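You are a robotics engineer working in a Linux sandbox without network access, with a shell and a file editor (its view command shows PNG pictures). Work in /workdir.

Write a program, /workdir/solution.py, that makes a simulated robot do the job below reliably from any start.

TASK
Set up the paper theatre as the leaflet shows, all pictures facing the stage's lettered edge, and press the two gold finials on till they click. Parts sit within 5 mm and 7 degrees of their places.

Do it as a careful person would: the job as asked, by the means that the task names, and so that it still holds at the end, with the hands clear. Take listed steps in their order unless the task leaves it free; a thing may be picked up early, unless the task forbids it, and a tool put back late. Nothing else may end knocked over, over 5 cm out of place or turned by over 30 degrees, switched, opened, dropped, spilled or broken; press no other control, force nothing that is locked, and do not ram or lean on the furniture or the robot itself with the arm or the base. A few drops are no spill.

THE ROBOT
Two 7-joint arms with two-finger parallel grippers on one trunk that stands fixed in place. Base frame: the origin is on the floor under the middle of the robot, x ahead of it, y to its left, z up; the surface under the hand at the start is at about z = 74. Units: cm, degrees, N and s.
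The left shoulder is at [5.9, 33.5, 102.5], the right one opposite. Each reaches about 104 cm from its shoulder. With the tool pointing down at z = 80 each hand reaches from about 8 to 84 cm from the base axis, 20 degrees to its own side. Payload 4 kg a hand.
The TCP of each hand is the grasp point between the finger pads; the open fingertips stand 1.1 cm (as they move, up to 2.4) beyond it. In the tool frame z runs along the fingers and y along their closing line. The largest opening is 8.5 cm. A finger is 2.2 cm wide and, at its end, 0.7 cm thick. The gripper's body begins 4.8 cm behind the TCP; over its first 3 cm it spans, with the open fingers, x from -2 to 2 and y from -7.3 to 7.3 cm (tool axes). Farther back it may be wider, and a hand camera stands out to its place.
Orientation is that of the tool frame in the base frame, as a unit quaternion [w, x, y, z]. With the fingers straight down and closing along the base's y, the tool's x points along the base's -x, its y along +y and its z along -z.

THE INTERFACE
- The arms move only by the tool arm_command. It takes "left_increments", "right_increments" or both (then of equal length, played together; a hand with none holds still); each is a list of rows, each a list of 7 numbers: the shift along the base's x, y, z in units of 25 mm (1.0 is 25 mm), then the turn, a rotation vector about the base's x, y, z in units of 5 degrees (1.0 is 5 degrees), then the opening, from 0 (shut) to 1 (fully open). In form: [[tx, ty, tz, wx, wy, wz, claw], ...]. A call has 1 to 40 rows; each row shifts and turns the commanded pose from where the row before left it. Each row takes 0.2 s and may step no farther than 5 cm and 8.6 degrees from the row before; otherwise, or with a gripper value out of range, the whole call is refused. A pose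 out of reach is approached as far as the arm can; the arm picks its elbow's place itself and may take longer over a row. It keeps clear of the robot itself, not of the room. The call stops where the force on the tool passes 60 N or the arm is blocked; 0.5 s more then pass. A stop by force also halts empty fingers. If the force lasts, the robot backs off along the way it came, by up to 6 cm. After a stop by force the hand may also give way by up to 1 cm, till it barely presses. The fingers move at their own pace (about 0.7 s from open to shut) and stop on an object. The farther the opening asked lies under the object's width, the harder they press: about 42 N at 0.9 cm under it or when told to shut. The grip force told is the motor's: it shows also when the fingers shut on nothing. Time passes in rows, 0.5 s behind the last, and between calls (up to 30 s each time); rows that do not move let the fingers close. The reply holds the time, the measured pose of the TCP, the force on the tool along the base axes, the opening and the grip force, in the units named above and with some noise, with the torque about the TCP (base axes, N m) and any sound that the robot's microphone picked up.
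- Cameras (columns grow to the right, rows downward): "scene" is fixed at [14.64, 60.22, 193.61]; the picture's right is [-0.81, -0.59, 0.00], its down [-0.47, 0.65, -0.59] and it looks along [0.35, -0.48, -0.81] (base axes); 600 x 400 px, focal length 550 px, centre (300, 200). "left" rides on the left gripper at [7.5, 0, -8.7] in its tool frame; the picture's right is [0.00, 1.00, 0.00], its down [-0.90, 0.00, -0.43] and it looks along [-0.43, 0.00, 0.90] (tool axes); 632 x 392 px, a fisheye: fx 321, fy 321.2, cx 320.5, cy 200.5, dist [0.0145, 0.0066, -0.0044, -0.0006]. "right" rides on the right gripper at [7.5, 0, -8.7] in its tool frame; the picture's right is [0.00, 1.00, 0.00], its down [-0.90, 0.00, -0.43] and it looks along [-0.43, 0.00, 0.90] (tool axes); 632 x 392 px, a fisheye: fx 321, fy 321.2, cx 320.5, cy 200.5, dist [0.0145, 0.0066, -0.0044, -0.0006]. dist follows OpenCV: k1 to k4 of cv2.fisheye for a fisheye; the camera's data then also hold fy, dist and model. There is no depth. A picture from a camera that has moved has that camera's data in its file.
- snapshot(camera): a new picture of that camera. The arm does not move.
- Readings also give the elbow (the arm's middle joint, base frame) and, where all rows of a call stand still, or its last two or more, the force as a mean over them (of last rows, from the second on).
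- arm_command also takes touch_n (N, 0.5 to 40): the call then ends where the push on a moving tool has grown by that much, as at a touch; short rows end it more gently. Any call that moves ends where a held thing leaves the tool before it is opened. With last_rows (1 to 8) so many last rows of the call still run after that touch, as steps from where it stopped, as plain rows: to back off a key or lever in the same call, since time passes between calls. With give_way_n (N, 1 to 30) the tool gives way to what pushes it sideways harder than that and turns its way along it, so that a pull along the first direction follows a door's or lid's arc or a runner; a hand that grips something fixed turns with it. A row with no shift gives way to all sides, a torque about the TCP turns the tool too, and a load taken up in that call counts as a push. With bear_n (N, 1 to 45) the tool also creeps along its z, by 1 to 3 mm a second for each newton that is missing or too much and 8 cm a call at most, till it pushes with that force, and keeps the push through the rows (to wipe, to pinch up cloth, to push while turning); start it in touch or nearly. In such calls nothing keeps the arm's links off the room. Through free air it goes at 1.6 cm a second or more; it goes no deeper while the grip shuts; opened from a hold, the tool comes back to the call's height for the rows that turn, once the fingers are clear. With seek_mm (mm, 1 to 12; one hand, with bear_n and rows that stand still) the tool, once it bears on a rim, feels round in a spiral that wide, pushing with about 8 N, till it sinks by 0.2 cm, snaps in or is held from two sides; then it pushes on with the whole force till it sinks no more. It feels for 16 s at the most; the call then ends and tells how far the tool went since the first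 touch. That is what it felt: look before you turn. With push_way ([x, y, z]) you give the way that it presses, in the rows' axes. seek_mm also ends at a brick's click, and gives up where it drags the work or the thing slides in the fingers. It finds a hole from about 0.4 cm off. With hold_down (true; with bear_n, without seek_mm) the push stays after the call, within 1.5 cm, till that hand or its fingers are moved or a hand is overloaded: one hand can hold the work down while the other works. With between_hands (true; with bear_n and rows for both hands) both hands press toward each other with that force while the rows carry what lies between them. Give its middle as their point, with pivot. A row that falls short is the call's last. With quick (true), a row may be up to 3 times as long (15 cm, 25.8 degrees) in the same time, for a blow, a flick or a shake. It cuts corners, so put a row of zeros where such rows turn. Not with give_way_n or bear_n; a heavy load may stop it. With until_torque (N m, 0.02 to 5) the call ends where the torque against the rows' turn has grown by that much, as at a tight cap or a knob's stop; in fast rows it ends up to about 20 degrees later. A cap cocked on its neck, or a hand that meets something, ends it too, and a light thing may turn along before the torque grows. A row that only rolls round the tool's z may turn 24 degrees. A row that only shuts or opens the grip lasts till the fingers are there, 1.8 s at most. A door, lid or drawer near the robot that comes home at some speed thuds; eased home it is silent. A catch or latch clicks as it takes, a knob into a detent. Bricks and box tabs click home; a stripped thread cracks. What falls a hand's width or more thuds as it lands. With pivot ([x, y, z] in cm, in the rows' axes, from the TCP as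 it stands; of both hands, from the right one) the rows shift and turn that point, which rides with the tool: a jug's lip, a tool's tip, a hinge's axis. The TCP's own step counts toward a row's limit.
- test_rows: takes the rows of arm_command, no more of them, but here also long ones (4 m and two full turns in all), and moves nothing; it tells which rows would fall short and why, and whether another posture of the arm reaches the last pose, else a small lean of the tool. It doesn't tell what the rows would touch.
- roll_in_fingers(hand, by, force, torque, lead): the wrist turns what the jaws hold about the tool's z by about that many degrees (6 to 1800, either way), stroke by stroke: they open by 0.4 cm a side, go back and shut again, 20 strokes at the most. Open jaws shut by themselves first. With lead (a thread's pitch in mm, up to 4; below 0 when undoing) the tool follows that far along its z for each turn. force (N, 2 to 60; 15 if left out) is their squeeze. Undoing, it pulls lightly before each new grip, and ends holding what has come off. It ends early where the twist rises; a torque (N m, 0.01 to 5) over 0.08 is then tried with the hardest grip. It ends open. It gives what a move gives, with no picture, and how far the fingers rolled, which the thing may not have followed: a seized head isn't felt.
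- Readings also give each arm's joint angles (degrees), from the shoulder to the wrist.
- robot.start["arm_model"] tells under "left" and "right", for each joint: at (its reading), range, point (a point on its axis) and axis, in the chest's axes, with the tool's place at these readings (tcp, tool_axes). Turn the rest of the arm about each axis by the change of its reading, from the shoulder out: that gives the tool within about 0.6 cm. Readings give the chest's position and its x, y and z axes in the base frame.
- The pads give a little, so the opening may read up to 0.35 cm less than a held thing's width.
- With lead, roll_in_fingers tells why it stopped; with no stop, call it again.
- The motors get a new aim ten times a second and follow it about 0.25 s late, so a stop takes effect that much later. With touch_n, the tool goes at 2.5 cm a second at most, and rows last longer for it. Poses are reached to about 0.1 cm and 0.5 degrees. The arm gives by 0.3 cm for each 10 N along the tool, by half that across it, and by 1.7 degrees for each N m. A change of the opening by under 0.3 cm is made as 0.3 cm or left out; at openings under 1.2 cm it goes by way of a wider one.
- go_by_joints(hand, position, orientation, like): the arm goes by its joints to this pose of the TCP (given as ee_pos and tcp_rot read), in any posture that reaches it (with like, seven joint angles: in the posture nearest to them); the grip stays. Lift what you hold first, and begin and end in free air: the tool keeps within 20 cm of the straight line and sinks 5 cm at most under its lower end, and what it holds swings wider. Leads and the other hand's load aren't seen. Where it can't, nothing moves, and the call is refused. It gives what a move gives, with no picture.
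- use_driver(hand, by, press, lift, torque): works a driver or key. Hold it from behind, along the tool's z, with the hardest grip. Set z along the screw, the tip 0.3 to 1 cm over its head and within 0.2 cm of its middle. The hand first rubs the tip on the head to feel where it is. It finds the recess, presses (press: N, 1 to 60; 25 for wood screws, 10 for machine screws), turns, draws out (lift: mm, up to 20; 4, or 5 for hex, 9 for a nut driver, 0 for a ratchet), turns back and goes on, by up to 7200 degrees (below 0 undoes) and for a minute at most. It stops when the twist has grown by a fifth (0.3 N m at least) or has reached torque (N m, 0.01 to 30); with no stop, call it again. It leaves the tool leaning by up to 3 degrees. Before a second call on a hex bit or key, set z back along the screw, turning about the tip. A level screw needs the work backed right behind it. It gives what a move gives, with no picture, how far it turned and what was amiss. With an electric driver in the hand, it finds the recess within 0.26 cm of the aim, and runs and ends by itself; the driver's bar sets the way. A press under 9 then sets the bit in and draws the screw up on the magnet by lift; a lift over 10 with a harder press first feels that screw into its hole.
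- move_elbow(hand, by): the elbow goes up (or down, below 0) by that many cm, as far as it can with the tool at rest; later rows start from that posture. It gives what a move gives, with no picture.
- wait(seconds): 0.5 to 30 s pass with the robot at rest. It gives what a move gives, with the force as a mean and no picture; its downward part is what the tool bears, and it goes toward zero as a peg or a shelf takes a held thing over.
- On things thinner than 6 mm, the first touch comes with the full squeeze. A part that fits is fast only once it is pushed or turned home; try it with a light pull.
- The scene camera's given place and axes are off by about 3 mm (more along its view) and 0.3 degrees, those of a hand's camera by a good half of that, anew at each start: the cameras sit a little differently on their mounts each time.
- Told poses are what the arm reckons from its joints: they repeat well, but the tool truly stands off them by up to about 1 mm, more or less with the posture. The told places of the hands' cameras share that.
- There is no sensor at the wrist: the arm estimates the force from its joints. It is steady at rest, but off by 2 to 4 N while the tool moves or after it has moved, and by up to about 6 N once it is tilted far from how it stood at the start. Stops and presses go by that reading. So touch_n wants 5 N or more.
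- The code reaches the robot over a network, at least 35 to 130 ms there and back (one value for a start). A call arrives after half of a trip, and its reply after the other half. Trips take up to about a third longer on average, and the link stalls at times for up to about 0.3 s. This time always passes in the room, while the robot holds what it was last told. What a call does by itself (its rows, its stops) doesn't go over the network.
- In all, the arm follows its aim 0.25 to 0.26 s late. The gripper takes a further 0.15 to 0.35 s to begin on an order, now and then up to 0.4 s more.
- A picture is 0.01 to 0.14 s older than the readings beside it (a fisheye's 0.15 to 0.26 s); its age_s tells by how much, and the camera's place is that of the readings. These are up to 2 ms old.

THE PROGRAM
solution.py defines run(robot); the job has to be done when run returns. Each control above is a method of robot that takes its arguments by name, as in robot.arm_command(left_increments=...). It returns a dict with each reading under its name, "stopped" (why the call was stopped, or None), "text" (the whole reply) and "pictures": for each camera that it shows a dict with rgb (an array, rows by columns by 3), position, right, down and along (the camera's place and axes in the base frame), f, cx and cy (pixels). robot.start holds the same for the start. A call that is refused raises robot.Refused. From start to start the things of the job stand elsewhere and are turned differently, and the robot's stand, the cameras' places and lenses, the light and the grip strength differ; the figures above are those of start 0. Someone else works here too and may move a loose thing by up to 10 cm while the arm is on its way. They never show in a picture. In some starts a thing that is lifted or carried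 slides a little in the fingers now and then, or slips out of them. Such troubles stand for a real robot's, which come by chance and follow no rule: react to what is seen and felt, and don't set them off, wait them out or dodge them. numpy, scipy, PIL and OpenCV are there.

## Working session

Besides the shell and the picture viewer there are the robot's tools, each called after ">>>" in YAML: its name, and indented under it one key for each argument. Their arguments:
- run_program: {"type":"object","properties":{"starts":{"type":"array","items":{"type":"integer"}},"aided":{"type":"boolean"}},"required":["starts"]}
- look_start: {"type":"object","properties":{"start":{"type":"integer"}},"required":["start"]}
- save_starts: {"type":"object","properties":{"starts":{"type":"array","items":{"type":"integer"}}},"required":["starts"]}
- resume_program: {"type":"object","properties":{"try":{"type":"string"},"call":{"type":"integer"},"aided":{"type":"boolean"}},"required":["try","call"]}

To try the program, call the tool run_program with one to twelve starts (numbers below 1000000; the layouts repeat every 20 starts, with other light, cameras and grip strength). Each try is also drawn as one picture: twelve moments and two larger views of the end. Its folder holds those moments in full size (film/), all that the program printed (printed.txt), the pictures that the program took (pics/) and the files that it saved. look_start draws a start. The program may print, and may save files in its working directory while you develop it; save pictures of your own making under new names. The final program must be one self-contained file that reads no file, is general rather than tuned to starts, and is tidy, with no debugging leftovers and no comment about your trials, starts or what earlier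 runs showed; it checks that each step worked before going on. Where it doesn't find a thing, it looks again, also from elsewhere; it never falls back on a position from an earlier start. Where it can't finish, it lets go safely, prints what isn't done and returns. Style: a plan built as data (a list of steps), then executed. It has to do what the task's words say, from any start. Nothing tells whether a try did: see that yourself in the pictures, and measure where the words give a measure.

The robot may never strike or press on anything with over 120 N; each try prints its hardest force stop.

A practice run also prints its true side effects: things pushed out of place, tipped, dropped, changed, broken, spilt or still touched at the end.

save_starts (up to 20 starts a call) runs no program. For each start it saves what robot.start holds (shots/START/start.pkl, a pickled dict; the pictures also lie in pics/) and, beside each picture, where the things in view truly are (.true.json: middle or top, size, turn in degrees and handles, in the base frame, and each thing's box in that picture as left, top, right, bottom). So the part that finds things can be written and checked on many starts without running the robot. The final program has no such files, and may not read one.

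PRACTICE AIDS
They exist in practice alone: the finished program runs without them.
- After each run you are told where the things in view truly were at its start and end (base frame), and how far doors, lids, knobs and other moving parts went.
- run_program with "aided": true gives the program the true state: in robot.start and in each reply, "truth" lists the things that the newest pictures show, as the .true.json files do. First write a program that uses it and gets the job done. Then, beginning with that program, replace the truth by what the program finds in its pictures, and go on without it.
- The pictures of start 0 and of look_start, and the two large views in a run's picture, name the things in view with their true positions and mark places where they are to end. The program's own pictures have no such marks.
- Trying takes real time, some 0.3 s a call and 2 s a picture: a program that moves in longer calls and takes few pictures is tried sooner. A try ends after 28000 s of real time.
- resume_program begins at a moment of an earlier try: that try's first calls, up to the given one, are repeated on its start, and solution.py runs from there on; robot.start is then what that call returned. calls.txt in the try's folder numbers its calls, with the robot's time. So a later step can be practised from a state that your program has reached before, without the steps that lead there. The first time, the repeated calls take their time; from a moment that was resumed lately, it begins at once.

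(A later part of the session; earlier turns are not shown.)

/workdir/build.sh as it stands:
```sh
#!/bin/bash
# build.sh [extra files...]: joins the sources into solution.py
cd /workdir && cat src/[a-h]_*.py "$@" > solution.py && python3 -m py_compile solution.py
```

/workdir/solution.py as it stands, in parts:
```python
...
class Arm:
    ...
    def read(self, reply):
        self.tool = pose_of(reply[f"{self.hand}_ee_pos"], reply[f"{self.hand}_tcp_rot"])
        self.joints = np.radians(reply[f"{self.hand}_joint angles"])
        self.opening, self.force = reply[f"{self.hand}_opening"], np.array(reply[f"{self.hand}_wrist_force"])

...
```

```bash
cd /workdir && cat src/d_parts.py
```

```text
# ---------------------------------------------------------------- the kit

TABLE_Z = 74.0
TAB = 1.2                       # how deep a tab or a post's foot sits in a board
STAGE_SIZE, BOARD_SIZE = (29.0, 20.5, 3.0), (26.0, 30.0, 1.6)
POST_RADIUS, PEG_RADIUS, POST_SHOULDER, POST_HEIGHT, POST_DEPTH = 0.7, 0.4, 16.8, 19.0, 2.2
POST_X, POST_Y = 12.5, -7.85    # the post holes in the stage, along its lettered edge
BAR = (13.8, 1.0, 1.0)          # half length, half width and thickness of the arch's bar
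BAND = (15.57, 16.0)            # the gold band round a post
TIP_RADIUS, CHAMFER = 0.225, 0.25
BALL_RADIUS, BALL_HEIGHT = 1.09, 1.5
COLLAR_RADIUS, NECK_RADIUS, COLLAR_HEIGHT, SOCKET_RADIUS = 0.85, 0.75, 0.7, 0.42

CREAM, WHITE, GRASS, LEAF = (205, 195, 170), (200, 198, 188), (95, 135, 55), (65, 120, 60)
RED, BROWN, YELLOW, PINK = (175, 58, 46), (115, 75, 45), (205, 170, 35), (200, 85, 140)
PURPLE, FIR, SKY, SAND = (100, 50, 125), (45, 100, 80), (110, 145, 170), (205, 178, 125)
BRIGHTER, DARKER = (1, 0, 0), (-1, 0, 0)
FROM_RED, TO_RED, FROM_GOLD = (0.3, -1, -0.35), (-0.3, 1, -0.3), (0, -0.35, -1)


def oval(x, z, across, up, angle=0.0, arc=360):
    steps = np.radians(np.linspace(0, arc, 33))[:32 if arc == 360 else 33]
    flat = np.stack([across * np.cos(steps), up * np.sin(steps)], 1)
    return flat @ turn(2, angle)[:2, :2].T + (x, z)


def dome(x, z, across, up):
    return oval(x, z, across, up, arc=180)


def panel(x0, x1, z0, z1):
    return np.array([(x0, z0), (x1, z0), (x1, z1), (x0, z1)], float)


def gable(half, z0, z1):
    return np.array([(-half, z0), (half, z0), (0, z1)], float)


def petals(colour, z, count, radius, length, width):
    angles = 90 + np.arange(count) * 360 / count
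    return [(colour, oval(radius * np.cos(np.radians(a)), z + radius * np.sin(np.radians(a)), length, width, a))
            for a in angles]


TUFT = [(GRASS, dome(0, 1.3, 2.2, 0.9))]
STALK = TUFT + [(LEAF, panel(-0.27, 0.27, 2.2, 5.0))] + [(LEAF, oval(1.12 * s, 3.2, 1.27, 0.5, 33 * s)) for s in (-1, 1)]

# What each cut-out shows, back to front, and the point (x, z) of it that fingers take.
PICTURES = {
    "backdrop": [(SKY, np.concatenate([[(-10.85, 1.3), (10.85, 1.3)], dome(0, 13.1, 10.85, 3.1)])),
                 ((110, 140, 65), dome(-4.3, 1.3, 6.3, 4.0)), (GRASS, dome(4.8, 1.3, 5.8, 3.0)),
                 (YELLOW, oval(0, 13.1, 1.5, 1.5)), (WHITE, oval(-6.2, 13.35, 2.4, 0.8)),
                 (WHITE, oval(-6.6, 13.95, 1.2, 0.8)), (WHITE, oval(6.0, 13.5, 2.4, 0.8)),
                 (WHITE, oval(5.6, 14.1, 1.2, 0.8))],
    "apple tree": TUFT + [(BROWN, panel(-0.6, 0.6, 2.2, 6.0)), ((95, 150, 70), oval(0, 8.95, 2.9, 3.45))]
                  + [(RED, oval(x, z, 0.42, 0.42)) for x, z in ((0, 8.7), (-1.4, 7.9), (1, 7.1), (1.6, 9.5), (-0.8, 10.5))],
    "cottage": [((190, 115, 50), panel(-2.6, 2.6, 1.3, 6.6)), ((130, 65, 45), gable(2.95, 6.55, 9.95)),
                ((55, 90, 125), panel(-0.65, 0.65, 1.3, 3.95)), ((200, 190, 130), panel(-1.9, -0.7, 4.55, 6.0)),
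                ((200, 190, 130), panel(0.7, 1.9, 4.55, 6.0)), ((200, 190, 130), oval(0, 7.8, 0.5, 0.5))],
    "fir tree": TUFT + [(BROWN, panel(-0.52, 0.52, 2.15, 2.8)), (FIR, gable(2.85, 2.75, 7.6)),
                        (FIR, gable(2.35, 5.35, 10.1)), (FIR, gable(1.7, 7.95, 12.5))],
    "pink flower": STALK + petals(PINK, 6.35, 5, 1.35, 1.08, 0.85) + [(YELLOW, oval(0, 6.35, 0.55, 0.55))],
    "tulip": STALK + [(PURPLE, oval(0.72 * s, 6.4, 1.1, 1.85, -10 * s)) for s in (-1, 1)]
             + [(PURPLE, oval(0, 6.55, 1.0, 2.0))],
    "sunflower": STALK + petals(YELLOW, 6.35, 10, 1.5, 0.93, 0.52) + [(BROWN, oval(0, 6.35, 0.92, 0.92))],
    "snail": [(SAND, dome(0, 1.3, 2.7, 1.0)), ((150, 100, 55), oval(-0.4, 3.45, 1.8, 1.85)),
              (SAND, oval(2.1, 2.7, 0.62, 1.25, -12))],
    "toadstool": [(GRASS, dome(0, 1.3, 2.15, 0.62)), (CREAM, panel(-0.72, 0.72, 1.9, 2.9)), (RED, dome(0, 2.88, 2.62, 2.5))]
                 + [(WHITE, oval(x, z, 0.3, 0.3)) for x, z in ((-1.4, 3.7), (1.4, 3.7), (0, 4.5), (-0.1, 3.4))],
    "arch": [(RED, dome(0, 1.25, 9.9, 3.35)), ((215, 195, 145), oval(0, 2.8, 4.4, 1.05))],
}
HANDLES = {"backdrop": (0, 13.6), "apple tree": (0, 9.6), "cottage": (0, 7.0), "fir tree": (0, 9.3),
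           "pink flower": (0, 6.4), "tulip": (0, 6.5), "sunflower": (0, 6.4), "snail": (-0.3, 3.4),
           "toadstool": (0, 3.3), "arch": (0, 2.7)}

# Where the kit's two boards carry their parts: (x, y, z, yaw) on each board's top.
BOARDS = {
    "scenery board": {"backdrop": (0, 11, -TAB), "cottage": (6.5, 3, -TAB), "fir tree": (-4.5, 3, -TAB),
                      "sunflower": (-3, -4, -TAB), "tulip": (7.5, -4, -TAB), "toadstool": (4, -11, -TAB)},
    "arch board": {"apple tree": (-8.5, 9, -TAB), "pink flower": (-8.5, 0.5, -TAB), "snail": (-8.5, -8, -TAB),
                   "first post": (0.5, 3.5, -TAB), "second post": (0.5, 10.5, -TAB), "arch": (8.3, 0, 1.2, -90)},
}
RAILS = Boxes.spanning((5.8, 10.8, -8.5, -7.5, 0, 1.2), (5.8, 10.8, 7.5, 8.5, 0, 1.2))

# The stage's slots, (x, y) on its top with the lettered edge toward -y, as the leaflet fills them.
SLOTS = {"backdrop": (0, 8.15), "apple tree": (-7.2, 4.35), "cottage": (0, 4.35), "fir tree": (7.2, 4.35),
         "pink flower": (-6.8, -0.05), "tulip": (0, -0.05), "sunflower": (6.8, -0.05),
         "snail": (-4.2, -4.65), "toadstool": (4.2, -4.65)}
POSTS, FINIALS = ("first post", "second post"), ("first finial", "second finial")
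PLACES = {name: shift(x, y, -TAB) for name, (x, y) in SLOTS.items()}
PLACES["arch"] = shift(0, POST_Y, POST_SHOULDER - POST_DEPTH)
for post, finial, side in zip(POSTS, FINIALS, (1, -1)):
    PLACES[post] = shift(side * POST_X, POST_Y, -POST_DEPTH)
    PLACES[finial] = raised(PLACES[post], POST_SHOULDER + BAR[2] + BALL_HEIGHT)


def tab_half(name):
    return 8.0 if name == "backdrop" else 1.5


def slab_edges(size, to_table, eye):
    """The rim of a slab's top: against its own darker side where that shows, else against the table."""
    sides = []
    for outward in np.array([(1, 0, 0), (0, 1, 0), (-1, 0, 0), (0, -1, 0)], float):
        middle, along = outward * size / 2, np.cross(UP, outward) * size / 2
        shown = (eye - middle) @ outward / norm(eye - middle) * size[2] > 0.12
        sides.append(Edges.line(middle - along, middle + along, outward,
                                DARKER if shown else to_table, 1.0 if shown else 0.4, spacing=0.7))
    return Edges.joined(sides)


def slot_edges(x, y, half):
    return Edges.joined([Edges.line((x - half + 0.2, y + 0.19 * s, -0.08), (x + half - 0.2, y + 0.19 * s, -0.08),
                                    (0, s, 0), BRIGHTER, spacing=0.7 if half > 2 else 0.35) for s in (-1, 1)]
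                        + [Edges.of([(x + half * s, y, -0.08)] * 2, (0, 1, 0), (s, 0, 0), BRIGHTER) for s in (-1, 1)])


STAGE_HOLLOWS = Edges.joined([slot_edges(x, y, tab_half(name) + 0.05) for name, (x, y) in SLOTS.items()]
                             + [Edges.ring((s * POST_X, POST_Y, -0.08), 0.75, BRIGHTER) for s in (-1, 1)])
WOOD_TO_TABLE, GREY_TO_TABLE = (-0.3, -0.45, -0.5), (-0.2, -0.25, 0.0)


def cylinder_edges(radius, z0, z1, eye, step, trust=1.0, spacing=0.3, taper=0.0):
    """The two sides of an upright cylinder, thinner by taper at its top, as the eye sees them."""
    toward = unit(eye * (1, 1, 0))
    back = np.clip((radius - taper * (eye[2] - z0) / (z1 - z0)) / max(norm(eye[:2]), 1e-3), -0.9, 0.9)
    sides = [back * toward + s * np.sqrt(1 - back ** 2) * np.cross(UP, toward) for s in (-1, 1)]
    return Edges.joined([Edges.line(radius * side + z0 * UP, (radius - taper) * side + z1 * UP, side, step, trust, spacing)
                         for side in sides])


def arc_edges(z, radius, toward, outward, step, trust=1.0):
    """The part of a ring round the z axis that lies toward a point."""
    ring = Edges.ring(z * UP, radius, step, trust, 24)
    return ring._replace(outward=0 * ring.outward + outward).only(ring.outward @ unit(toward * (1, 1, 0)) > 0.45)


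def ball_edges(middle, radius, eye, step, trust=1.0, count=28):
    """The outline of a ball as the eye sees it."""
    toward = unit(eye - middle)
    back = radius / norm(eye - middle)
    first = unit(np.cross(toward, (0.6, 0.8, 0.01)))
    angle = np.arange(count)[:, None] * 2 * np.pi / count
    around = np.cos(angle) * first + np.sin(angle) * np.cross(toward, first)
    outward = back * toward + np.sqrt(1 - back ** 2) * around
    return Edges.of(middle + radius * outward, np.cross(toward, around), around, step, trust)


class Thing:
    """Something on the table: its look (edges), its bulk (boxes, points) and where it was last seen (pose)."""

    def __init__(self, name, boxes, points):
        self.name, self.boxes, self.points = name, boxes, points
        self.base, self.local, self.settled = None, None, False

    @property
    def pose(self):
        if self.base is None:
            return self.local
        return None if self.base.pose is None else self.base.pose @ self.local

    def firm_points(self):
        """Its surface as an obstacle."""
        return apply(self.pose, self.points)

    def put(self, pose, base=None, settled=False):
        """Notes where it is; with a base it rides along when that is seen to have moved."""
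        self.base, self.local, self.settled = base, pose if base is None else inverse(base.pose) @ pose, settled


class Leaflet(Thing):
    """An A3 sheet that leans back; its frame lies in the middle of its foot."""

    def __init__(self):
        lean = turn(0, -32)
        super().__init__("leaflet", Boxes.spanning((-21.5, 21.5, -0.5, 12, 0, 30.5)).moved(lean), np.zeros((0, 3)))
        corners = np.array([(-21, 0, 0), (21, 0, 0), (21, 0, 29.7), (-21, 0, 29.7)])
        self.rim = Edges.joined([Edges.line(start, end, np.cross((0, 1, 0), end - start), DARKER, spacing=1.0)
                                 for start, end in zip(corners, np.roll(corners, -1, 0))]).moved(lean)

    def edges(self, eye):
        return self.rim


class Patch(Thing):
    """A piece of the table to be looked over."""

    def __init__(self, x, y, radius=10.0):
        super().__init__("table", Boxes(), np.zeros((0, 3)))
        self.focus, self.radius = np.zeros(3), radius
        self.put(shift(x, y, TABLE_Z + 3.2))

    def edges(self, eye):
        return Edges.joined([Edges.ring(self.focus, share * self.radius, BRIGHTER) for share in (0.4, 0.9)])


class Slab(Thing):
    """The stage or a board; its frame lies in the middle of its top."""

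    def __init__(self, name, size, to_table, hollows=None, extras=Boxes()):
        x, y, z = size
        boxes = Boxes.spanning((-x / 2, x / 2, -y / 2, y / 2, -z, 0)) + extras
        super().__init__(name, boxes, boxes.outline(1.5))
        self.size, self.to_table, self.hollows = np.array(size), to_table, hollows
        self.top, self.focus = TABLE_Z + z, np.zeros(3)

    def edges(self, eye):
        rim = slab_edges(self.size, self.to_table, eye)
        return rim if self.hollows is None else Edges.joined([rim, self.hollows])


def grip_at(x, z, beyond, flip, tilt, thickness):
    """The tool's pose in a part's frame with the fingertips so far beyond the point (x, z)."""
    return tool_pose((x, 0, z, flip, tilt, 0)) @ shift(z=beyond - fingertip(thickness))


class Part(Thing):
    """A thing to be set in the stage.

    It offers grips (tool poses in its frame, with their merit) and variants (turns of it that change nothing
    or next to nothing, with their cost). Its leeway is how far it may stand off its place; depth is how far
    it goes into that place, and slack how much of that may be missing when it is let go. Its falls are the
    ways it may come to rest when dropped (tipped over, turned in its plane), the likeliest first. Its pecks
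    are the offsets (along the fingers' faces, across them) that are tried both ways when it doesn't go in.
    """

    slack, lost_at = 0.8, None
    pecks = ((0, 0.17), (0.27, 0), (0.22, 0.14), (0.22, -0.14), (0, 0.3), (0, 0.09))

    def lose(self, pose):
        """Notes that it has gone from this pose."""
        self.put(None)
        self.lost_at = apply(pose, self.focus)[:2]

    def all_edges(self, eye):
        return self.edges(eye)

    def waiting(self, put):
        """Where the tool waits, to look, before it goes to this pose."""
        return raised(put, self.depth + 1)

    def in_fingers(self, view, pose):
        """Its pose, corrected by as much as the camera of the hand that holds it can see."""
        return pose


class CutOut(Part):
    """A flat picture with a tab; its frame lies in the middle of the tab's lower edge."""

    thickness, depth, leeway, scale = 0.3, TAB, (0.2, 0.1, 0.03, 2.0, 0.3, 0.3), 50
    falls = [(-90, 0), (90, 0), *product((-72, 72), range(0, 360, 90)), *product((0,), range(0, 360, 24)),
             *product((-46, 46, -22, 22), range(0, 360, 45))]

    def __init__(self, name, extras=Boxes()):
        self.layers, self.extras, (x, z) = PICTURES[name], extras, HANDLES[name]
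        if name in SLOTS:
            self.layers = [(CREAM, panel(-tab_half(name) + 0.1, tab_half(name) - 0.1, 0.1, 1.3))] + self.layers
        self.paint = np.full((18 * self.scale, 24 * self.scale), -1, np.int32)
        for index, (_, shape) in enumerate(self.layers):
            cv2.fillPoly(self.paint, [self._cells(shape)], index)
        filled = cv2.dilate((self.paint >= 0).astype(np.uint8), cv2.getStructuringElement(cv2.MORPH_ELLIPSE, (13, 13)))
        self.rim = cv2.findContours(filled, cv2.RETR_EXTERNAL, cv2.CHAIN_APPROX_NONE)[0][0][::4, 0] / self.scale - (12, 1)
        inner = np.argwhere(filled[::self.scale, ::self.scale])[:, ::-1] - (12, 1)
        flat = np.concatenate([self.rim[::5], inner])
        low, high = flat.min(0), flat.max(0)
        super().__init__(name, Boxes.spanning((low[0], high[0], -0.15, 0.15, low[1], high[1])) + extras,
                         np.concatenate([np.insert(flat, 1, 0, 1), extras.outline(0.7)]))
        self.face = Edges.joined([self._layer_edges(index) for index in range(len(self.layers))])
        self.focus = np.array([0, 0, 0.6 * high[1]])
        self.variants = [(shift(z=TAB) @ turn(0, np.clip(lean, -2, 2)) @ shift(z=z - TAB)
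                          @ turn(0, lean - np.clip(lean, -2, 2)) @ shift(z=-z), abs(lean))
                         for lean in (0, -2, 2, -3.5, 3.5, -5, 5, -7, 7)]
        grips = [(grip_at(x, z, beyond, flip, tilt, self.thickness), tilt)
                 for beyond, flip, tilt in product((1.7, 1.1, 0.5, -0.1, -0.7), (0, 180), range(-40, 41, 10))]
        self.grips = [(grip, min(self._covered(grip), 6) / 2 - abs(tilt) / 25) for grip, tilt in grips
                      if self._covered(grip) > 2.3 and self._clears(grip)]

    def firm_points(self):
        """Settled in the stage it has play: whichever way it leans, it gives way to a hand that works in front of it."""
        if not self.settled or self.name not in SLOTS:
            return super().firm_points()
        return apply(self.base.pose @ PLACES[self.name] @ turn(0, -1.5), self.points)

    def _cells(self, flat):
        return np.round((np.asarray(flat) + (12, 1)) * self.scale).astype(np.int32)

    def layer_at(self, flat):
        cells = np.clip(self._cells(flat), 0, np.array(self.paint.shape[::-1]) - 1)
        return self.paint[cells[..., 1], cells[..., 0]]

    def _covered(self, grip):
        """How many square cm of the picture a pad covers."""
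        x, z = np.meshgrid(np.arange(-1, 1.1, 0.2), fingertip(self.thickness) - np.arange(0.1, 3.7, 0.2))
        return 0.04 * (self.layer_at(apply(grip, np.stack([x, 0 * x, z], -1))[..., ::2]) >= 0).sum()

    def _clears(self, grip):
        gripper = Gripper.at(self.thickness)
        return min(gripper.body.distance(apply(inverse(grip), self.points)),
                   self.extras.distance(apply(grip, gripper.points))) > 0.35

    def rescues(self):
        """Grips that get it up from the table: (grip, merit, the width across its edges or 0 for one on its faces)."""
        for z, flip, tilt in product((1.6, 3.0, HANDLES[self.name][1]), (0, 180), range(0, 360, 15)):
            grip = grip_at(0, z, 0.8, flip, tilt, self.thickness)
            if self._covered(grip) > 1.5 and self._clears(grip):
                yield grip, 2, 0
        outline = np.concatenate([np.insert(self.rim, 1, 0, 1), self.extras.outline(0.1)])
        for angle in range(-75, 91, 15):
            across, _, along = apply(turn(1, -angle), outline).T
            for middle in np.arange(along.min(), along.max(), 0.4):
                aside = np.abs(along - middle)
                ends = [np.where(aside < 1.35, side * across - 0.15 * aside, -99).argmax() for side in (-1, 1)]
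                width, spot = np.ptp(across[ends]), turn(1, angle) @ shift(across[ends].mean(), 0, middle)
                merit = -aside[ends].max() - abs(angle) / 60 - norm(spot[:3, 3] - self.focus) / 8
                for side, flip, tilt in product((-90, 90), (-90, 90), (0, -14, 14)):
                    if 1 < width < 7.2 and aside[ends].max() < 0.6:
                        yield spot @ turn(0, side) @ grip_at(0, 0, -0.3, flip, tilt, width), merit - abs(tilt) / 12, width

    def _layer_edges(self, index):
        """The edges of one coloured shape where it lies on top and stands out against what is beside it."""
        shape = self.layers[index][1]
        closed = np.concatenate([shape, shape[:1]])
        run = np.concatenate([[0], np.cumsum(norm(np.diff(closed, axis=0)))])
        spots = np.arange(0.13, run[-1], 0.6 if run[-1] > 20 else 0.28)
        flat = np.stack([np.interp(spots, run, closed[:, i]) for i in (0, 1)], 1)
        along = unit(np.diff(closed, axis=0))[np.searchsorted(run, spots) - 1]
        outward = along[:, ::-1] * (1, -1)
        colours = tones([colour for colour, _ in self.layers] + [CREAM])
        step = colours[self.layer_at(flat + 0.1 * outward)] - colours[index]
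        keep = (self.layer_at(flat - 0.06 * outward) == index) & (norm(step) > 0.35)
        return Edges.of(np.insert(flat, 1, -0.15, 1), np.insert(along, 1, 0, 1), np.insert(outward, 1, 0, 1),
                        step, 0.8).only(keep)

    def edges(self, eye):
        """The picture's edges, if the eye is far enough in front of it."""
        return self.face.only(unit(eye - self.face.points)[:, 1] < -0.22)

    def all_edges(self, eye):
        """Those, and the outline of its plain back."""
        along = unit(np.insert(np.roll(self.rim, -1, 0) - np.roll(self.rim, 1, 0), 1, 0, 1))[::3]
        back = Edges.of(np.insert(self.rim[::3], 1, 0.15, 1), along, np.cross(along, (0, 1, 0)))
        return Edges.joined([self.edges(eye), back.only(unit(eye - back.points)[:, 1] > 0.22)])


class Backdrop(CutOut):
    """Its tab is so long that it goes halfway in, askew, when one corner catches on the end of the slot."""

    slack, pecks = 0.4, ((0, 0.16), (0, 0.08), (0, 0.28))


class Arch(CutOut):
    """A bar with two holes under a flat crest; its frame lies in the middle of the bar's underside."""

    depth, leeway, pecks = POST_HEIGHT - POST_SHOULDER, (0.6, 0.6, 0.03, 1.0, 0.1, 2.0), ()

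    def __init__(self):
        x, y, z = BAR
        super().__init__("arch", Boxes.spanning((-x, x, -y, y, 0, z)))
        self.focus, self.variants = np.array([0, 0, z]), [(np.eye(4), 0)]

    def edges(self, eye):
        """The crest's picture, the holes and the bar's outline."""
        x, y, z = BAR
        sets = [super().edges(eye)]
        if unit(eye)[2] > 0.3:
            sets += [Edges.ring((s * POST_X, 0, z), 0.46, (1, 0.3, 0), count=12) for s in (-1, 1)]
        for outward in np.array([(1, 0, 0), (0, 1, 0), (-1, 0, 0), (0, -1, 0)], float):
            middle, along = outward * BAR, np.cross(UP, outward) * BAR
            near = (eye - middle) @ outward > 0
            level = 0 if near == (eye[2] > z / 2) else z
            side = Edges.line(middle - along + level * UP, middle + along + level * UP, outward + (2 * level - z) * UP,
                              FROM_RED, 0.4, 0.6 if outward[1] else 0.25)
            behind_crest = outward[1] and level and not near
            sets.append(side.only(np.abs(side.points[:, 0]) > (11 if behind_crest else -1)))
        return Edges.joined(sets)


class Post(Part):
    """A red rod with a thin peg on top; its frame lies in the middle of its foot."""

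    thickness, depth, leeway, slack = 2 * POST_RADIUS, POST_DEPTH, (0.1, 0.1, 0.03, 2.0, 2.0, 0), 1.2
    variants = [(turn(2, spin), 0) for spin in range(0, 360, 20)]
    falls = [(tip, 0) for tip in (90, 82, 98, 70, 110, 55, 38, 20, 0)]

    def __init__(self, name):
        rings = [Edges.ring(z * UP, POST_RADIUS if z < POST_SHOULDER else PEG_RADIUS, BRIGHTER, count=6).points
                 for z in np.linspace(0, POST_HEIGHT, 22)]
        super().__init__(name, Boxes.spanning((-0.7, 0.7, -0.7, 0.7, 0, POST_SHOULDER),
                                              (-0.4, 0.4, -0.4, 0.4, POST_SHOULDER, POST_HEIGHT)), np.concatenate(rings))
        self.focus = np.array([0, 0, 12.0])
        self.grips = [(grip_at(0, POST_SHOULDER - 1.9, 1.8, 0, tilt, self.thickness), 3 - abs(tilt) / 25)
                      for tilt in (0, -15, 15, 30)]

    def rescues(self):
        """Grips across it that leave its top free: (grip, merit, width)."""
        for z, spin, tilt in product((4, 7, 10), range(0, 360, 15), (-110, -90, -70, -50, 50, 70, 90, 110)):
            yield turn(2, spin) @ grip_at(0, z, 0.2, 0, tilt, self.thickness), -abs(z - 8) / 4, self.thickness

    @staticmethod
    def band(eye):
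        return Edges.joined([arc_edges(z, POST_RADIUS, eye, s * UP, TO_RED, 0.5) for z, s in zip(BAND, (-1, 1))])

    def edges(self, eye):
        return Edges.joined([cylinder_edges(POST_RADIUS, 0.3, BAND[0] - 0.2, eye, FROM_RED, 0.5, 0.4), self.band(eye)])

    def all_edges(self, eye):
        """Those, and its two ends."""
        return Edges.joined([self.edges(eye), arc_edges(0, POST_RADIUS, eye, -UP, FROM_RED, 0.5),
                             arc_edges(POST_SHOULDER, POST_RADIUS, eye, UP, FROM_RED, 0.5),
                             cylinder_edges(PEG_RADIUS, POST_SHOULDER + 0.4, POST_HEIGHT - CHAMFER, eye, (0, 0, 0))])

    def in_fingers(self, view, pose):
        slides = [pose @ shift(z=z) for z in np.arange(-3, 2, 0.04)]
        scores = match_poses(self.band, slides, [view])
        return slides[scores.argmax()] if scores.max() > 0.5 else pose


class Finial(Part):
    """A gold ball on a collar; its frame lies in the ball's middle, with the socket toward -z."""

    thickness, depth, slack, focus = 2 * BALL_RADIUS, POST_HEIGHT - POST_SHOULDER - BAR[2], 0.65, np.zeros(3)
    leeway, pecks = (0.4, 0.4, 0.03, 0, 0, 0), ((0.28, 0), (0, 0.25), (0.55, 0), (0.2, 0.2), (0.2, -0.2))
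    variants = [(turn(2, spin), 0) for spin in range(0, 360, 15)]
    clicks_before = 0               # how many clicks had been heard when it was brought to its peg

    def __init__(self, name):
        self.grips = [(grip_at(0, 0, 0.75, 0, tilt, self.thickness), 3 - abs(tilt + 20) / 20) for tilt in range(-40, 1, 10)]
        rings = [Edges.ring(z * UP, np.sqrt(BALL_RADIUS ** 2 - z ** 2), BRIGHTER, count=10).points
                 for z in (-0.55, 0, 0.55, 0.9, 1.09)]
        rings.append(Edges.ring(-BALL_HEIGHT * UP, COLLAR_RADIUS, BRIGHTER, count=10).points)
        super().__init__(name, Boxes.spanning((-0.8, 0.8, -0.8, 0.8, -BALL_HEIGHT, 0.8)), np.concatenate(rings))

    def waiting(self, put):
        """So far behind the peg that the ball doesn't hide it."""
        ahead = put[:3, :3] @ (0.81, 0, 0.59)
        return shift(*-(2.6 + 3.1 * ahead[2]) / max(norm(ahead[:2]) ** 2, 0.25) * ahead[:2]) @ super().waiting(put)

    def in_fingers(self, view, pose):
        """The ball is seen to slide across the line of sight only."""
        x, y, z = apply(inverse(pose), view.eye)
        sight = turn(2, np.degrees(np.arctan2(y, x))) @ turn(1, np.degrees(np.arctan2(np.hypot(x, y), z)))
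        fit = fit_pose(self.ball, pose @ sight, [view], self.leeway)
        return fit.pose @ inverse(sight) if fit.share > 0.4 else pose

    def peg(self, eye):
        """The outline of its peg against the arch's bar, as seen from above."""
        tip = self.depth - BALL_HEIGHT
        steep = eye[2] - tip > norm(eye[:2]) * CHAMFER / (PEG_RADIUS - TIP_RADIUS)
        near = Edges.ring(-BALL_HEIGHT * UP, PEG_RADIUS, TO_RED, 0.2, 24)
        far = Edges.ring((tip - CHAMFER * steep) * UP, PEG_RADIUS if steep else TIP_RADIUS, TO_RED, 0.2, 24)
        edges = Edges.joined([near.only(near.outward @ eye > 0), far.only(far.outward @ eye <= 0),
                              cylinder_edges(PEG_RADIUS, -BALL_HEIGHT, tip - CHAMFER, eye, TO_RED, 0.2, 0.15)])
        rays = edges.points - eye
        behind = eye + rays * (-BALL_HEIGHT - eye[2]) / rays[:, 2:]
        return edges._replace(step=edges.step * (np.abs(behind[:, :2]) < (1.2, 0.9)).all(1, keepdims=True))

    @staticmethod
    def ball(eye):
        return ball_edges(np.zeros(3), BALL_RADIUS, eye, FROM_GOLD, 0.0)

    @staticmethod
    def _behind_collar(eye, points):
        rays = unit(points - eye)
        rise = np.where(np.abs(rays[:, 2:]) < 1e-6, 1e-6, rays[:, 2:])
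        levels = np.linspace(-BALL_HEIGHT - 0.03, COLLAR_HEIGHT - BALL_HEIGHT, 8)
        return np.any([norm((eye + rays * (z - eye[2]) / rise)[:, :2]) < COLLAR_RADIUS for z in levels], 0)

    def edges(self, eye):
        """The outline of ball and collar against what lies behind them, and the socket's mouth."""
        ball = self.ball(eye)
        ball = ball.only(~self._behind_collar(eye, ball.points) & (ball.points[:, 2] > -0.7))
        mouth = -BALL_HEIGHT * UP
        rim = Edges.ring(mouth, COLLAR_RADIUS, FROM_GOLD, 0.0, 28)
        rim = rim.only((((eye - rim.points) * rim.outward).sum(1) > 0) != (eye[2] < mouth[2]))
        collar = Edges.joined([rim._replace(outward=rim.outward - UP),
                               cylinder_edges(COLLAR_RADIUS, mouth[2], mouth[2] + COLLAR_HEIGHT, eye, FROM_GOLD, 0.0, 0.12,
                                              COLLAR_RADIUS - NECK_RADIUS)])
        collar = collar.only(norm(np.cross(unit(collar.points - eye), eye)) > BALL_RADIUS + 0.06)
        socket = Edges.ring(mouth + 0.06 * UP, SOCKET_RADIUS, BRIGHTER, count=12)
        return Edges.joined([ball, collar, socket.only(np.full(12, unit(eye - mouth)[2] < -0.5))])
```

```bash
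cd /workdir && ./build.sh && wc solution.py && (python3 -m pyflakes solution.py 2>&1 | head; python3 - <<'E'
import ast,re
s=open('/workdir/solution.py').read()
t=ast.parse(s)
names=set()
for n in ast.walk(t):
    if isinstance(n,(ast.FunctionDef,ast.ClassDef)): names.add(n.name)
    if isinstance(n,(ast.Import,ast.ImportFrom)):
        for a in n.names: names.add(a.asname or a.name)
for n in t.body:
    if isinstance(n,ast.Assign):
        for x in ast.walk(n.targets[0]):
            if isinstance(x,ast.Name): names.add(x.id)
for n in sorted(names):
    if len(re.findall(r'\b'+n+r'\b',s))<2: print('unused',n)
L=s.splitlines()
print('long lines',sum(len(l)>125 for l in L),max(map(len,L)), sum(len(l)>130 for l in L))
for i,l in enumerate(L):
    if len(l)>132: print(i+1,len(l))
E
)
```

```text
  2434  15261 121651 solution.py
python3.13: No module named pyflakes
unused __add__
unused on_level
long lines 9 139 2
1361 134
2344 139
```

```bash
cd /workdir && grep -n "on_level" -A8 src/c_vision.py | head -30; grep -rn "on_level" src tmp/*.py *.py | grep -v solution | head -5; sed -n '1361p;2344p' solution.py; awk 'length>125{print FILENAME":"FNR": "length}' src/[a-h]_*.py
```

```text
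57:    def on_level(self, pixels, height):
58-        rays = self.rays(pixels)
59-        return self.eye + rays * ((height - self.eye[2]) / np.minimum(rays[..., 2], -1e-3))[..., None]
60-
61-    def frames(self, pixels, margin=5):
62-        size = np.array(self.lens["rgb"].shape[1::-1])
63-        inside = ((pixels > margin) & (pixels < size - 1 - margin)).all(-1)
64-        return inside & (norm(pixels - (self.lens["cx"], self.lens["cy"])) < 345)
65-
src/c_vision.py:57:    def on_level(self, pixels, height):
            if joints is not None and self.chain.room(joints) >= room and self.obstacles.link_room(self.chain.forward(joints)[1]) > 0:
                 ((58, -32, 0, 0), (72, -36, 0, 15), (58, -42, 60, 0), (66, -18, -60, 0), (42, -28, 0, 0), (44, 0, 0, 0), (66, 10, 0, 10))]
src/e_motion.py:259: 134
src/e_motion.py:313: 129
src/f_looking.py:180: 127
src/g_skills.py:34: 126
src/g_skills.py:65: 126
src/g_skills.py:164: 127
src/g_skills.py:258: 128
src/g_skills.py:297: 126
src/g_skills.py:497: 139
```

```bash
cd /workdir && cat src/c_vision.py
```

```text
# ---------------------------------------------------------------- pictures and edge fitting

def tones(rgb):
    """Brightness, red against green and yellow against blue, on a log scale: a shadow changes only the first."""
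    red, green, blue = np.moveaxis(np.log(np.asarray(rgb, np.float32) + 14), -1, 0)
    return np.stack([(red + green + blue) / 3, 2.2 * (red - green), 1.8 * ((red + green) / 2 - blue)], -1)


def sample(image, pixels):
    pixels = np.asarray(pixels, np.float32)
    flat = pixels.reshape(-1, 2)
    padded = np.zeros((-(-len(flat) // 1024) * 1024, 2), np.float32)
    padded[:len(flat)] = flat
    values = cv2.remap(image, padded.reshape(-1, 1024, 2), None, cv2.INTER_LINEAR, borderMode=cv2.BORDER_REPLICATE)
    return values.reshape(len(padded), -1)[:len(flat)].reshape(*pixels.shape[:-1], -1)


def told_pose(picture):
    return pose_from_axes(picture["position"], [picture["right"], picture["down"], picture["along"]])


class Camera:
    """A lens at a pose, and what is known to stand in its way."""

    def __init__(self, lens, pose, screens):
        self.lens, self.pose, self.screens = lens, pose, screens

    @property
    def eye(self):
        return self.pose[:3, 3]

    def _bend(self, angle):
        k, square = self.lens["dist"], angle * angle
        return angle * (1 + square * (k[0] + square * (k[1] + square * (k[2] + square * k[3]))))

    def project(self, points, pose=None):
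        local = apply(inverse(self.pose if pose is None else pose), points)
        radius = norm(local[..., :2]) + 1e-9
        angle = np.minimum(np.arctan2(radius, local[..., 2]), 1.5)
        spread = self._bend(angle) if "dist" in self.lens else np.tan(angle)
        focal = self.lens["f"], self.lens.get("fy", self.lens["f"])
        return local[..., :2] * (spread / radius)[..., None] * focal + (self.lens["cx"], self.lens["cy"])

    def rays(self, pixels):
        focal = self.lens["f"], self.lens.get("fy", self.lens["f"])
        flat = (np.asarray(pixels, float) - (self.lens["cx"], self.lens["cy"])) / focal
        spread = norm(flat)
        angle = np.arctan(spread)
        if "dist" in self.lens:
            for _ in range(6):
                angle = angle + spread - self._bend(angle)
        local = np.concatenate([unit(flat) * np.sin(angle)[..., None], np.cos(angle)[..., None]], -1)
        return local @ self.pose[:3, :3].T

    def on_level(self, pixels, height):
        rays = self.rays(pixels)
        return self.eye + rays * ((height - self.eye[2]) / np.minimum(rays[..., 2], -1e-3))[..., None]

    def frames(self, pixels, margin=5):
        size = np.array(self.lens["rgb"].shape[1::-1])
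        inside = ((pixels > margin) & (pixels < size - 1 - margin)).all(-1)
        return inside & (norm(pixels - (self.lens["cx"], self.lens["cy"])) < 345)

    def sees(self, points, screens=None):
        hidden = (self.screens if screens is None else self.screens + screens).hide(self.eye, points)
        return self.frames(self.project(points)) & ~hidden


class View(Camera):
    """One picture. The mount is how far the camera truly sits off its told pose."""

    def __init__(self, picture, mount, screens):
        self.told = told_pose(picture)
        super().__init__(picture, self.told @ nudge(mount), screens)
        self.rgb = cv2.GaussianBlur(picture["rgb"].astype(np.float32), (0, 0), 0.7)
        self.tones = tones(self.rgb).astype(np.float32)


class Edges(namedtuple("Edges", "points along outward step trust")):
    """Samples of a thing's edges in its own frame.

    step is the change of tones from inside to outside (zeros where only a change of any kind is expected);
    trust tells how far the change of brightness counts.
    """

    @classmethod
    def of(cls, points, along, outward, step=(0, 0, 0), trust=1.0):
        points = np.asarray(points, float).reshape(-1, 3)
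        fill = np.ones((len(points), 1))
        return cls(points, fill * along, fill * outward, fill * step, fill[:, 0] * trust)

    @classmethod
    def line(cls, start, end, outward, step, trust=1.0, spacing=0.5):
        start, end = np.array(start, float), np.array(end, float)
        count = max(1, int(round(norm(end - start) / spacing)))
        share = (np.arange(count)[:, None] + 0.5) / count
        return cls.of(start + share * (end - start), unit(end - start), outward, step, trust)

    @classmethod
    def ring(cls, middle, radius, step, trust=1.0, count=16):
        angle = np.arange(count) * 2 * np.pi / count
        outward = np.stack([np.cos(angle), np.sin(angle), 0 * angle], 1)
        return cls.of(middle + radius * outward, np.cross(UP, outward), outward, step, trust)

    @classmethod
    def joined(cls, sets):
        return cls(*(np.concatenate(column) for column in zip(*sets)))

    def only(self, chosen):
        return Edges(*(column[chosen] for column in self))

    def moved(self, pose):
        rotation = pose[:3, :3].T
        return Edges(apply(pose, self.points), self.along @ rotation, self.outward @ rotation, self.step, self.trust)


def in_picture(view, edges):
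    """Where edges (in the base frame) lie in the picture, with the outward normal there."""
    pixels = view.project(edges.points)
    along = unit(view.project(edges.points + 0.02 * edges.along) - pixels)
    normals = along[:, ::-1] * (1, -1)
    outward = view.project(edges.points + 0.02 * edges.outward) - pixels
    return pixels, normals * np.where((normals * outward).sum(1) < 0, -1, 1)[:, None]


def agreement(change, step, trust):
    """From -1 to 1: how well seen changes of tones agree with the expected steps."""
    weight = np.stack([trust, np.ones_like(trust), np.ones_like(trust)], -1)
    change, step = change * weight, unit(step * weight)
    size = norm(change)
    return np.where(norm(step) > 0.5, (change * step).sum(-1), 0.8 * size) / np.sqrt(size ** 2 + 0.1 ** 2)


Marks = namedtuple("Marks", "view points pixels normals weights expected")


def mark_edges(view, edges, pose, span, screens=None):
    """Searches the picture across each edge sample, span cm to either side."""
    world = edges.moved(pose)
    seen = view.sees(world.points, screens)
    edges, world = edges.only(seen), world.only(seen)
    if not seen.any():
        return Marks(view, np.zeros((0, 3)), np.zeros((0, 2)), np.zeros((0, 2)), np.zeros(0), 0)
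    pixels, normals = in_picture(view, world)
    reach = np.clip(span * view.lens["f"] / norm(world.points - view.eye), 1.6, 24)
    offsets = np.arange(-np.ceil(reach.max()) - 2, np.ceil(reach.max()) + 2.1, 0.5)
    lines = pixels[:, None] + offsets[None, :, None] * normals[:, None]
    sideways = (normals[:, ::-1] * (1, -1))[:, None]
    rgb = sum(sample(view.rgb, lines + side * sideways) for side in (-1.2, 0, 1.2)) / 3
    tone = tones(rgb)
    change, offsets = tone[:, 4:] - tone[:, :-4], offsets[2:-2]
    fits = agreement(change, edges.step[:, None], edges.trust[:, None])
    merit = fits * np.abs(fits) * norm(change) ** 0.5 * np.exp(-0.5 * (offsets / reach[:, None]) ** 2)
    best = np.clip(np.where(np.abs(offsets) <= reach[:, None], merit, -9).argmax(1), 2, len(offsets) - 3)
    rows = np.arange(len(best))
    slope = rgb[:, 3:-1] - rgb[:, 1:-3]
    slope = (slope * unit(rgb[rows, best + 4] - rgb[rows, best])[:, None]).sum(-1)
    for _ in range(2):
        climb = np.stack([slope[rows, best + i] for i in (-1, 0, 1)]).argmax(0) - 1
        best = np.clip(best + climb, 1, len(offsets) - 2)
    before, peak, after = (slope[rows, best + i] for i in (-1, 0, 1))
    bend = np.minimum(before - 2 * peak + after, -1e-6)
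    found = offsets[best] + 0.5 * np.clip(0.5 * (before - after) / bend, -0.6, 0.6)
    weights = fits[rows, best]
    good = (weights > 0.35) & (peak >= before) & (peak >= after) & (np.abs(found) <= reach + 0.5)
    return Marks(view, edges.points[good], (pixels + found[:, None] * normals)[good], normals[good],
                 weights[good], len(rows))


def misses(marks, pose, camera=None):
    """How many pixels each marked edge lies off the thing at this pose."""
    return ((marks.view.project(apply(pose, marks.points), camera) - marks.pixels) * marks.normals).sum(1)


def softened(residuals, scale):
    """Residuals shrunk so that least squares on them all but ignores the outliers."""
    return residuals * scale / np.sqrt(scale ** 2 + residuals ** 2)


class Fit(namedtuple("Fit", "pose count expected")):
    """A pose, with how many edge samples were met of those expected."""

    @classmethod
    def of(cls, pose, marks):
        return cls(pose, sum(int((np.abs(misses(mark, pose)) < 1.1).sum()) for mark in marks),
                   sum(mark.expected for mark in marks))

    @property
    def share(self):
        return self.count / max(1, self.expected)


def fit_pose(edges_of, pose, views, leeway, spans=(0.5, 0.25, 0.1), screens=None):
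    """Refines a pose till the thing's edges lie on those in the pictures.

    edges_of gives the edges seen from an eye in the thing's frame. leeway is how far the pose may be off
    in each of its six freedoms (0: not at all).
    """
    leeway = np.array(leeway, float)
    free = leeway > 0
    values, first = np.zeros(free.sum()), pose

    def pose_at(values):
        six = np.zeros(6)
        six[free] = values * leeway[free]
        return first @ nudge(six)

    for span in spans:
        marks = [mark_edges(view, edges_of(apply(inverse(pose), view.eye)), pose, span, screens) for view in views]
        if sum(len(mark.points) for mark in marks) < 4:
            break
        scales = [max(0.7, 0.4 * span * mark.view.lens["f"] / norm(mark.view.eye - pose[:3, 3])) for mark in marks]

        def residuals(values):
            trial = pose_at(values)
            return np.concatenate([softened(misses(mark, trial), scale) * mark.weights
                                   for mark, scale in zip(marks, scales)] + [values])

        values = least_squares(residuals, values, method="lm", max_nfev=25 * (1 + len(values)), xtol=1e-4, ftol=1e-5).x
        pose = pose_at(values)
    return Fit.of(pose, marks)


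def fit_mount(edges_of, pose, views, mount):
    """Finds how a hand's camera sits from its views of one level thing; gives the mount and the thing's pose."""
    leeway = np.concatenate([(2, 2, 5), (0.2, 0.2, 0.25, 0.2, 0.2, 0.2), np.full(3 * len(views), 0.02)])
    values, first = np.concatenate([np.zeros(3), mount, np.zeros(3 * len(views))]) / leeway, pose

    def unpack(values):
        values = values * leeway
        cameras = [shift(*wobble) @ view.told @ nudge(values[3:9]) for view, wobble in zip(views, values[9:].reshape(-1, 3))]
        return first @ placed(values[0], values[1], 0, values[2]), values[3:9], cameras

    for span in (0.5, 0.25, 0.1):
        marks = [mark_edges(view, edges_of(apply(inverse(pose), view.eye)), pose, span) for view in views]

        def residuals(values):
            trial, _, cameras = unpack(values)
            return np.concatenate([softened(misses(mark, trial, camera), max(0.8, 6 * span)) * mark.weights
                                   for mark, camera in zip(marks, cameras)] + [values])

        values = least_squares(residuals, values, method="lm", xtol=1e-4, ftol=1e-5).x
        pose, mount, cameras = unpack(values)
        for view, camera in zip(views, cameras):
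            view.pose = camera
    return mount, Fit.of(pose, marks)


def match_poses(edges_of, poses, views, blur=0.0, screens=None, most=120):
    """A score for each of many like poses: how well the edges agree with the pictures, blurred by so many cm."""
    poses = np.asarray(poses)
    middle = poses[len(poses) // 2]
    total, count = np.zeros(len(poses)), np.zeros(len(poses))
    for view in views:
        edges = edges_of(apply(inverse(middle), view.eye))
        edges = edges.only(view.sees(apply(middle, edges.points), screens))
        if not len(edges.points):
            continue
        edges = edges.only(slice(None, None, -(-len(edges.points) // most)))
        width = max(1.2, blur * view.lens["f"] / norm(middle[:3, 3] - view.eye))
        image = cv2.GaussianBlur(view.tones, (0, 0), 0.6 * width) if width > 1.2 else view.tones
        points = edges.points @ poses[:, :3, :3].transpose(0, 2, 1) + poses[:, None, :3, 3]
        pixels = view.project(points)
        normals = width * in_picture(view, edges.moved(middle))[1]
        change = sample(image, pixels + normals) - sample(image, pixels - normals)
        fits, plain = agreement(change, edges.step, edges.trust) * view.frames(pixels), ~edges.step.any(1)
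        total += fits[:, ~plain].sum(1) + 1.25 * norm((fits[:, plain, None] * unit(change[:, plain])).sum(1))
        count += len(edges.points)
    return total / np.maximum(count, 1)


def sweep_level(views, edges, height, area, yaws, keep=6):
    """The likeliest poses of a level outline at this height, anywhere in the area (x0, x1, y0, y1)."""
    cell, rim = 0.5, 21.0
    xs, ys = np.arange(area[0] - rim, area[1] + rim, cell), np.arange(area[2] - rim, area[3] + rim, cell)
    ground = np.stack([*np.meshgrid(xs, ys), np.full((len(ys), len(xs)), height)], -1)
    weight = np.array([edges.trust[0], 1, 1], np.float32)
    step = unit(edges.step[0] * weight)
    field, cover = np.zeros((len(ys), len(xs), 2), np.float32), np.zeros((len(ys), len(xs), 1), np.float32)
    for view in views:
        seen = view.sees(ground.reshape(-1, 3)).reshape(ground.shape[:2]).astype(np.uint8)
        seen = cv2.erode(seen, np.ones((3, 3), np.uint8))[..., None]
        flat = cv2.GaussianBlur(sample(cv2.GaussianBlur(view.tones, (0, 0), 1.5), view.project(ground)), (0, 0), 0.8)
        slopes = np.stack(np.gradient(flat * weight, axis=(1, 0)), 2) * 2
        field += seen * (slopes @ step) / np.sqrt((slopes ** 2).sum((2, 3)) + 0.06 ** 2)[..., None]
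        cover += seen
    field /= np.maximum(cover, 1)
    size, found = int(2 * rim / cell) + 1, []
    for yaw in yaws:
        turned = edges.moved(turn(2, yaw))
        stamp = np.zeros((size, size, 2), np.float32)
        cells = np.round(turned.points[:, :2] / cell).astype(int) + size // 2
        stamp[cells[:, 1], cells[:, 0]] = turned.outward[:, :2]
        scores = cv2.matchTemplate(field, stamp, cv2.TM_CCORR)
        for _ in range(3):
            _, score, _, (i, j) = cv2.minMaxLoc(scores)
            found.append((score, area[0] + i * cell, area[2] + j * cell, yaw))
            cv2.circle(scores, (i, j), 8, -1e9, -1)
    best = []
    for _, x, y, yaw in sorted(found, reverse=True):
        if all(np.hypot(x - other[0], y - other[1]) > 3 or abs(wrap(2 * (yaw - other[2]))) > 24 for other in best):
            best.append((x, y, yaw))
    return [placed(x, y, height, yaw) for x, y, yaw in best[:keep]]
```

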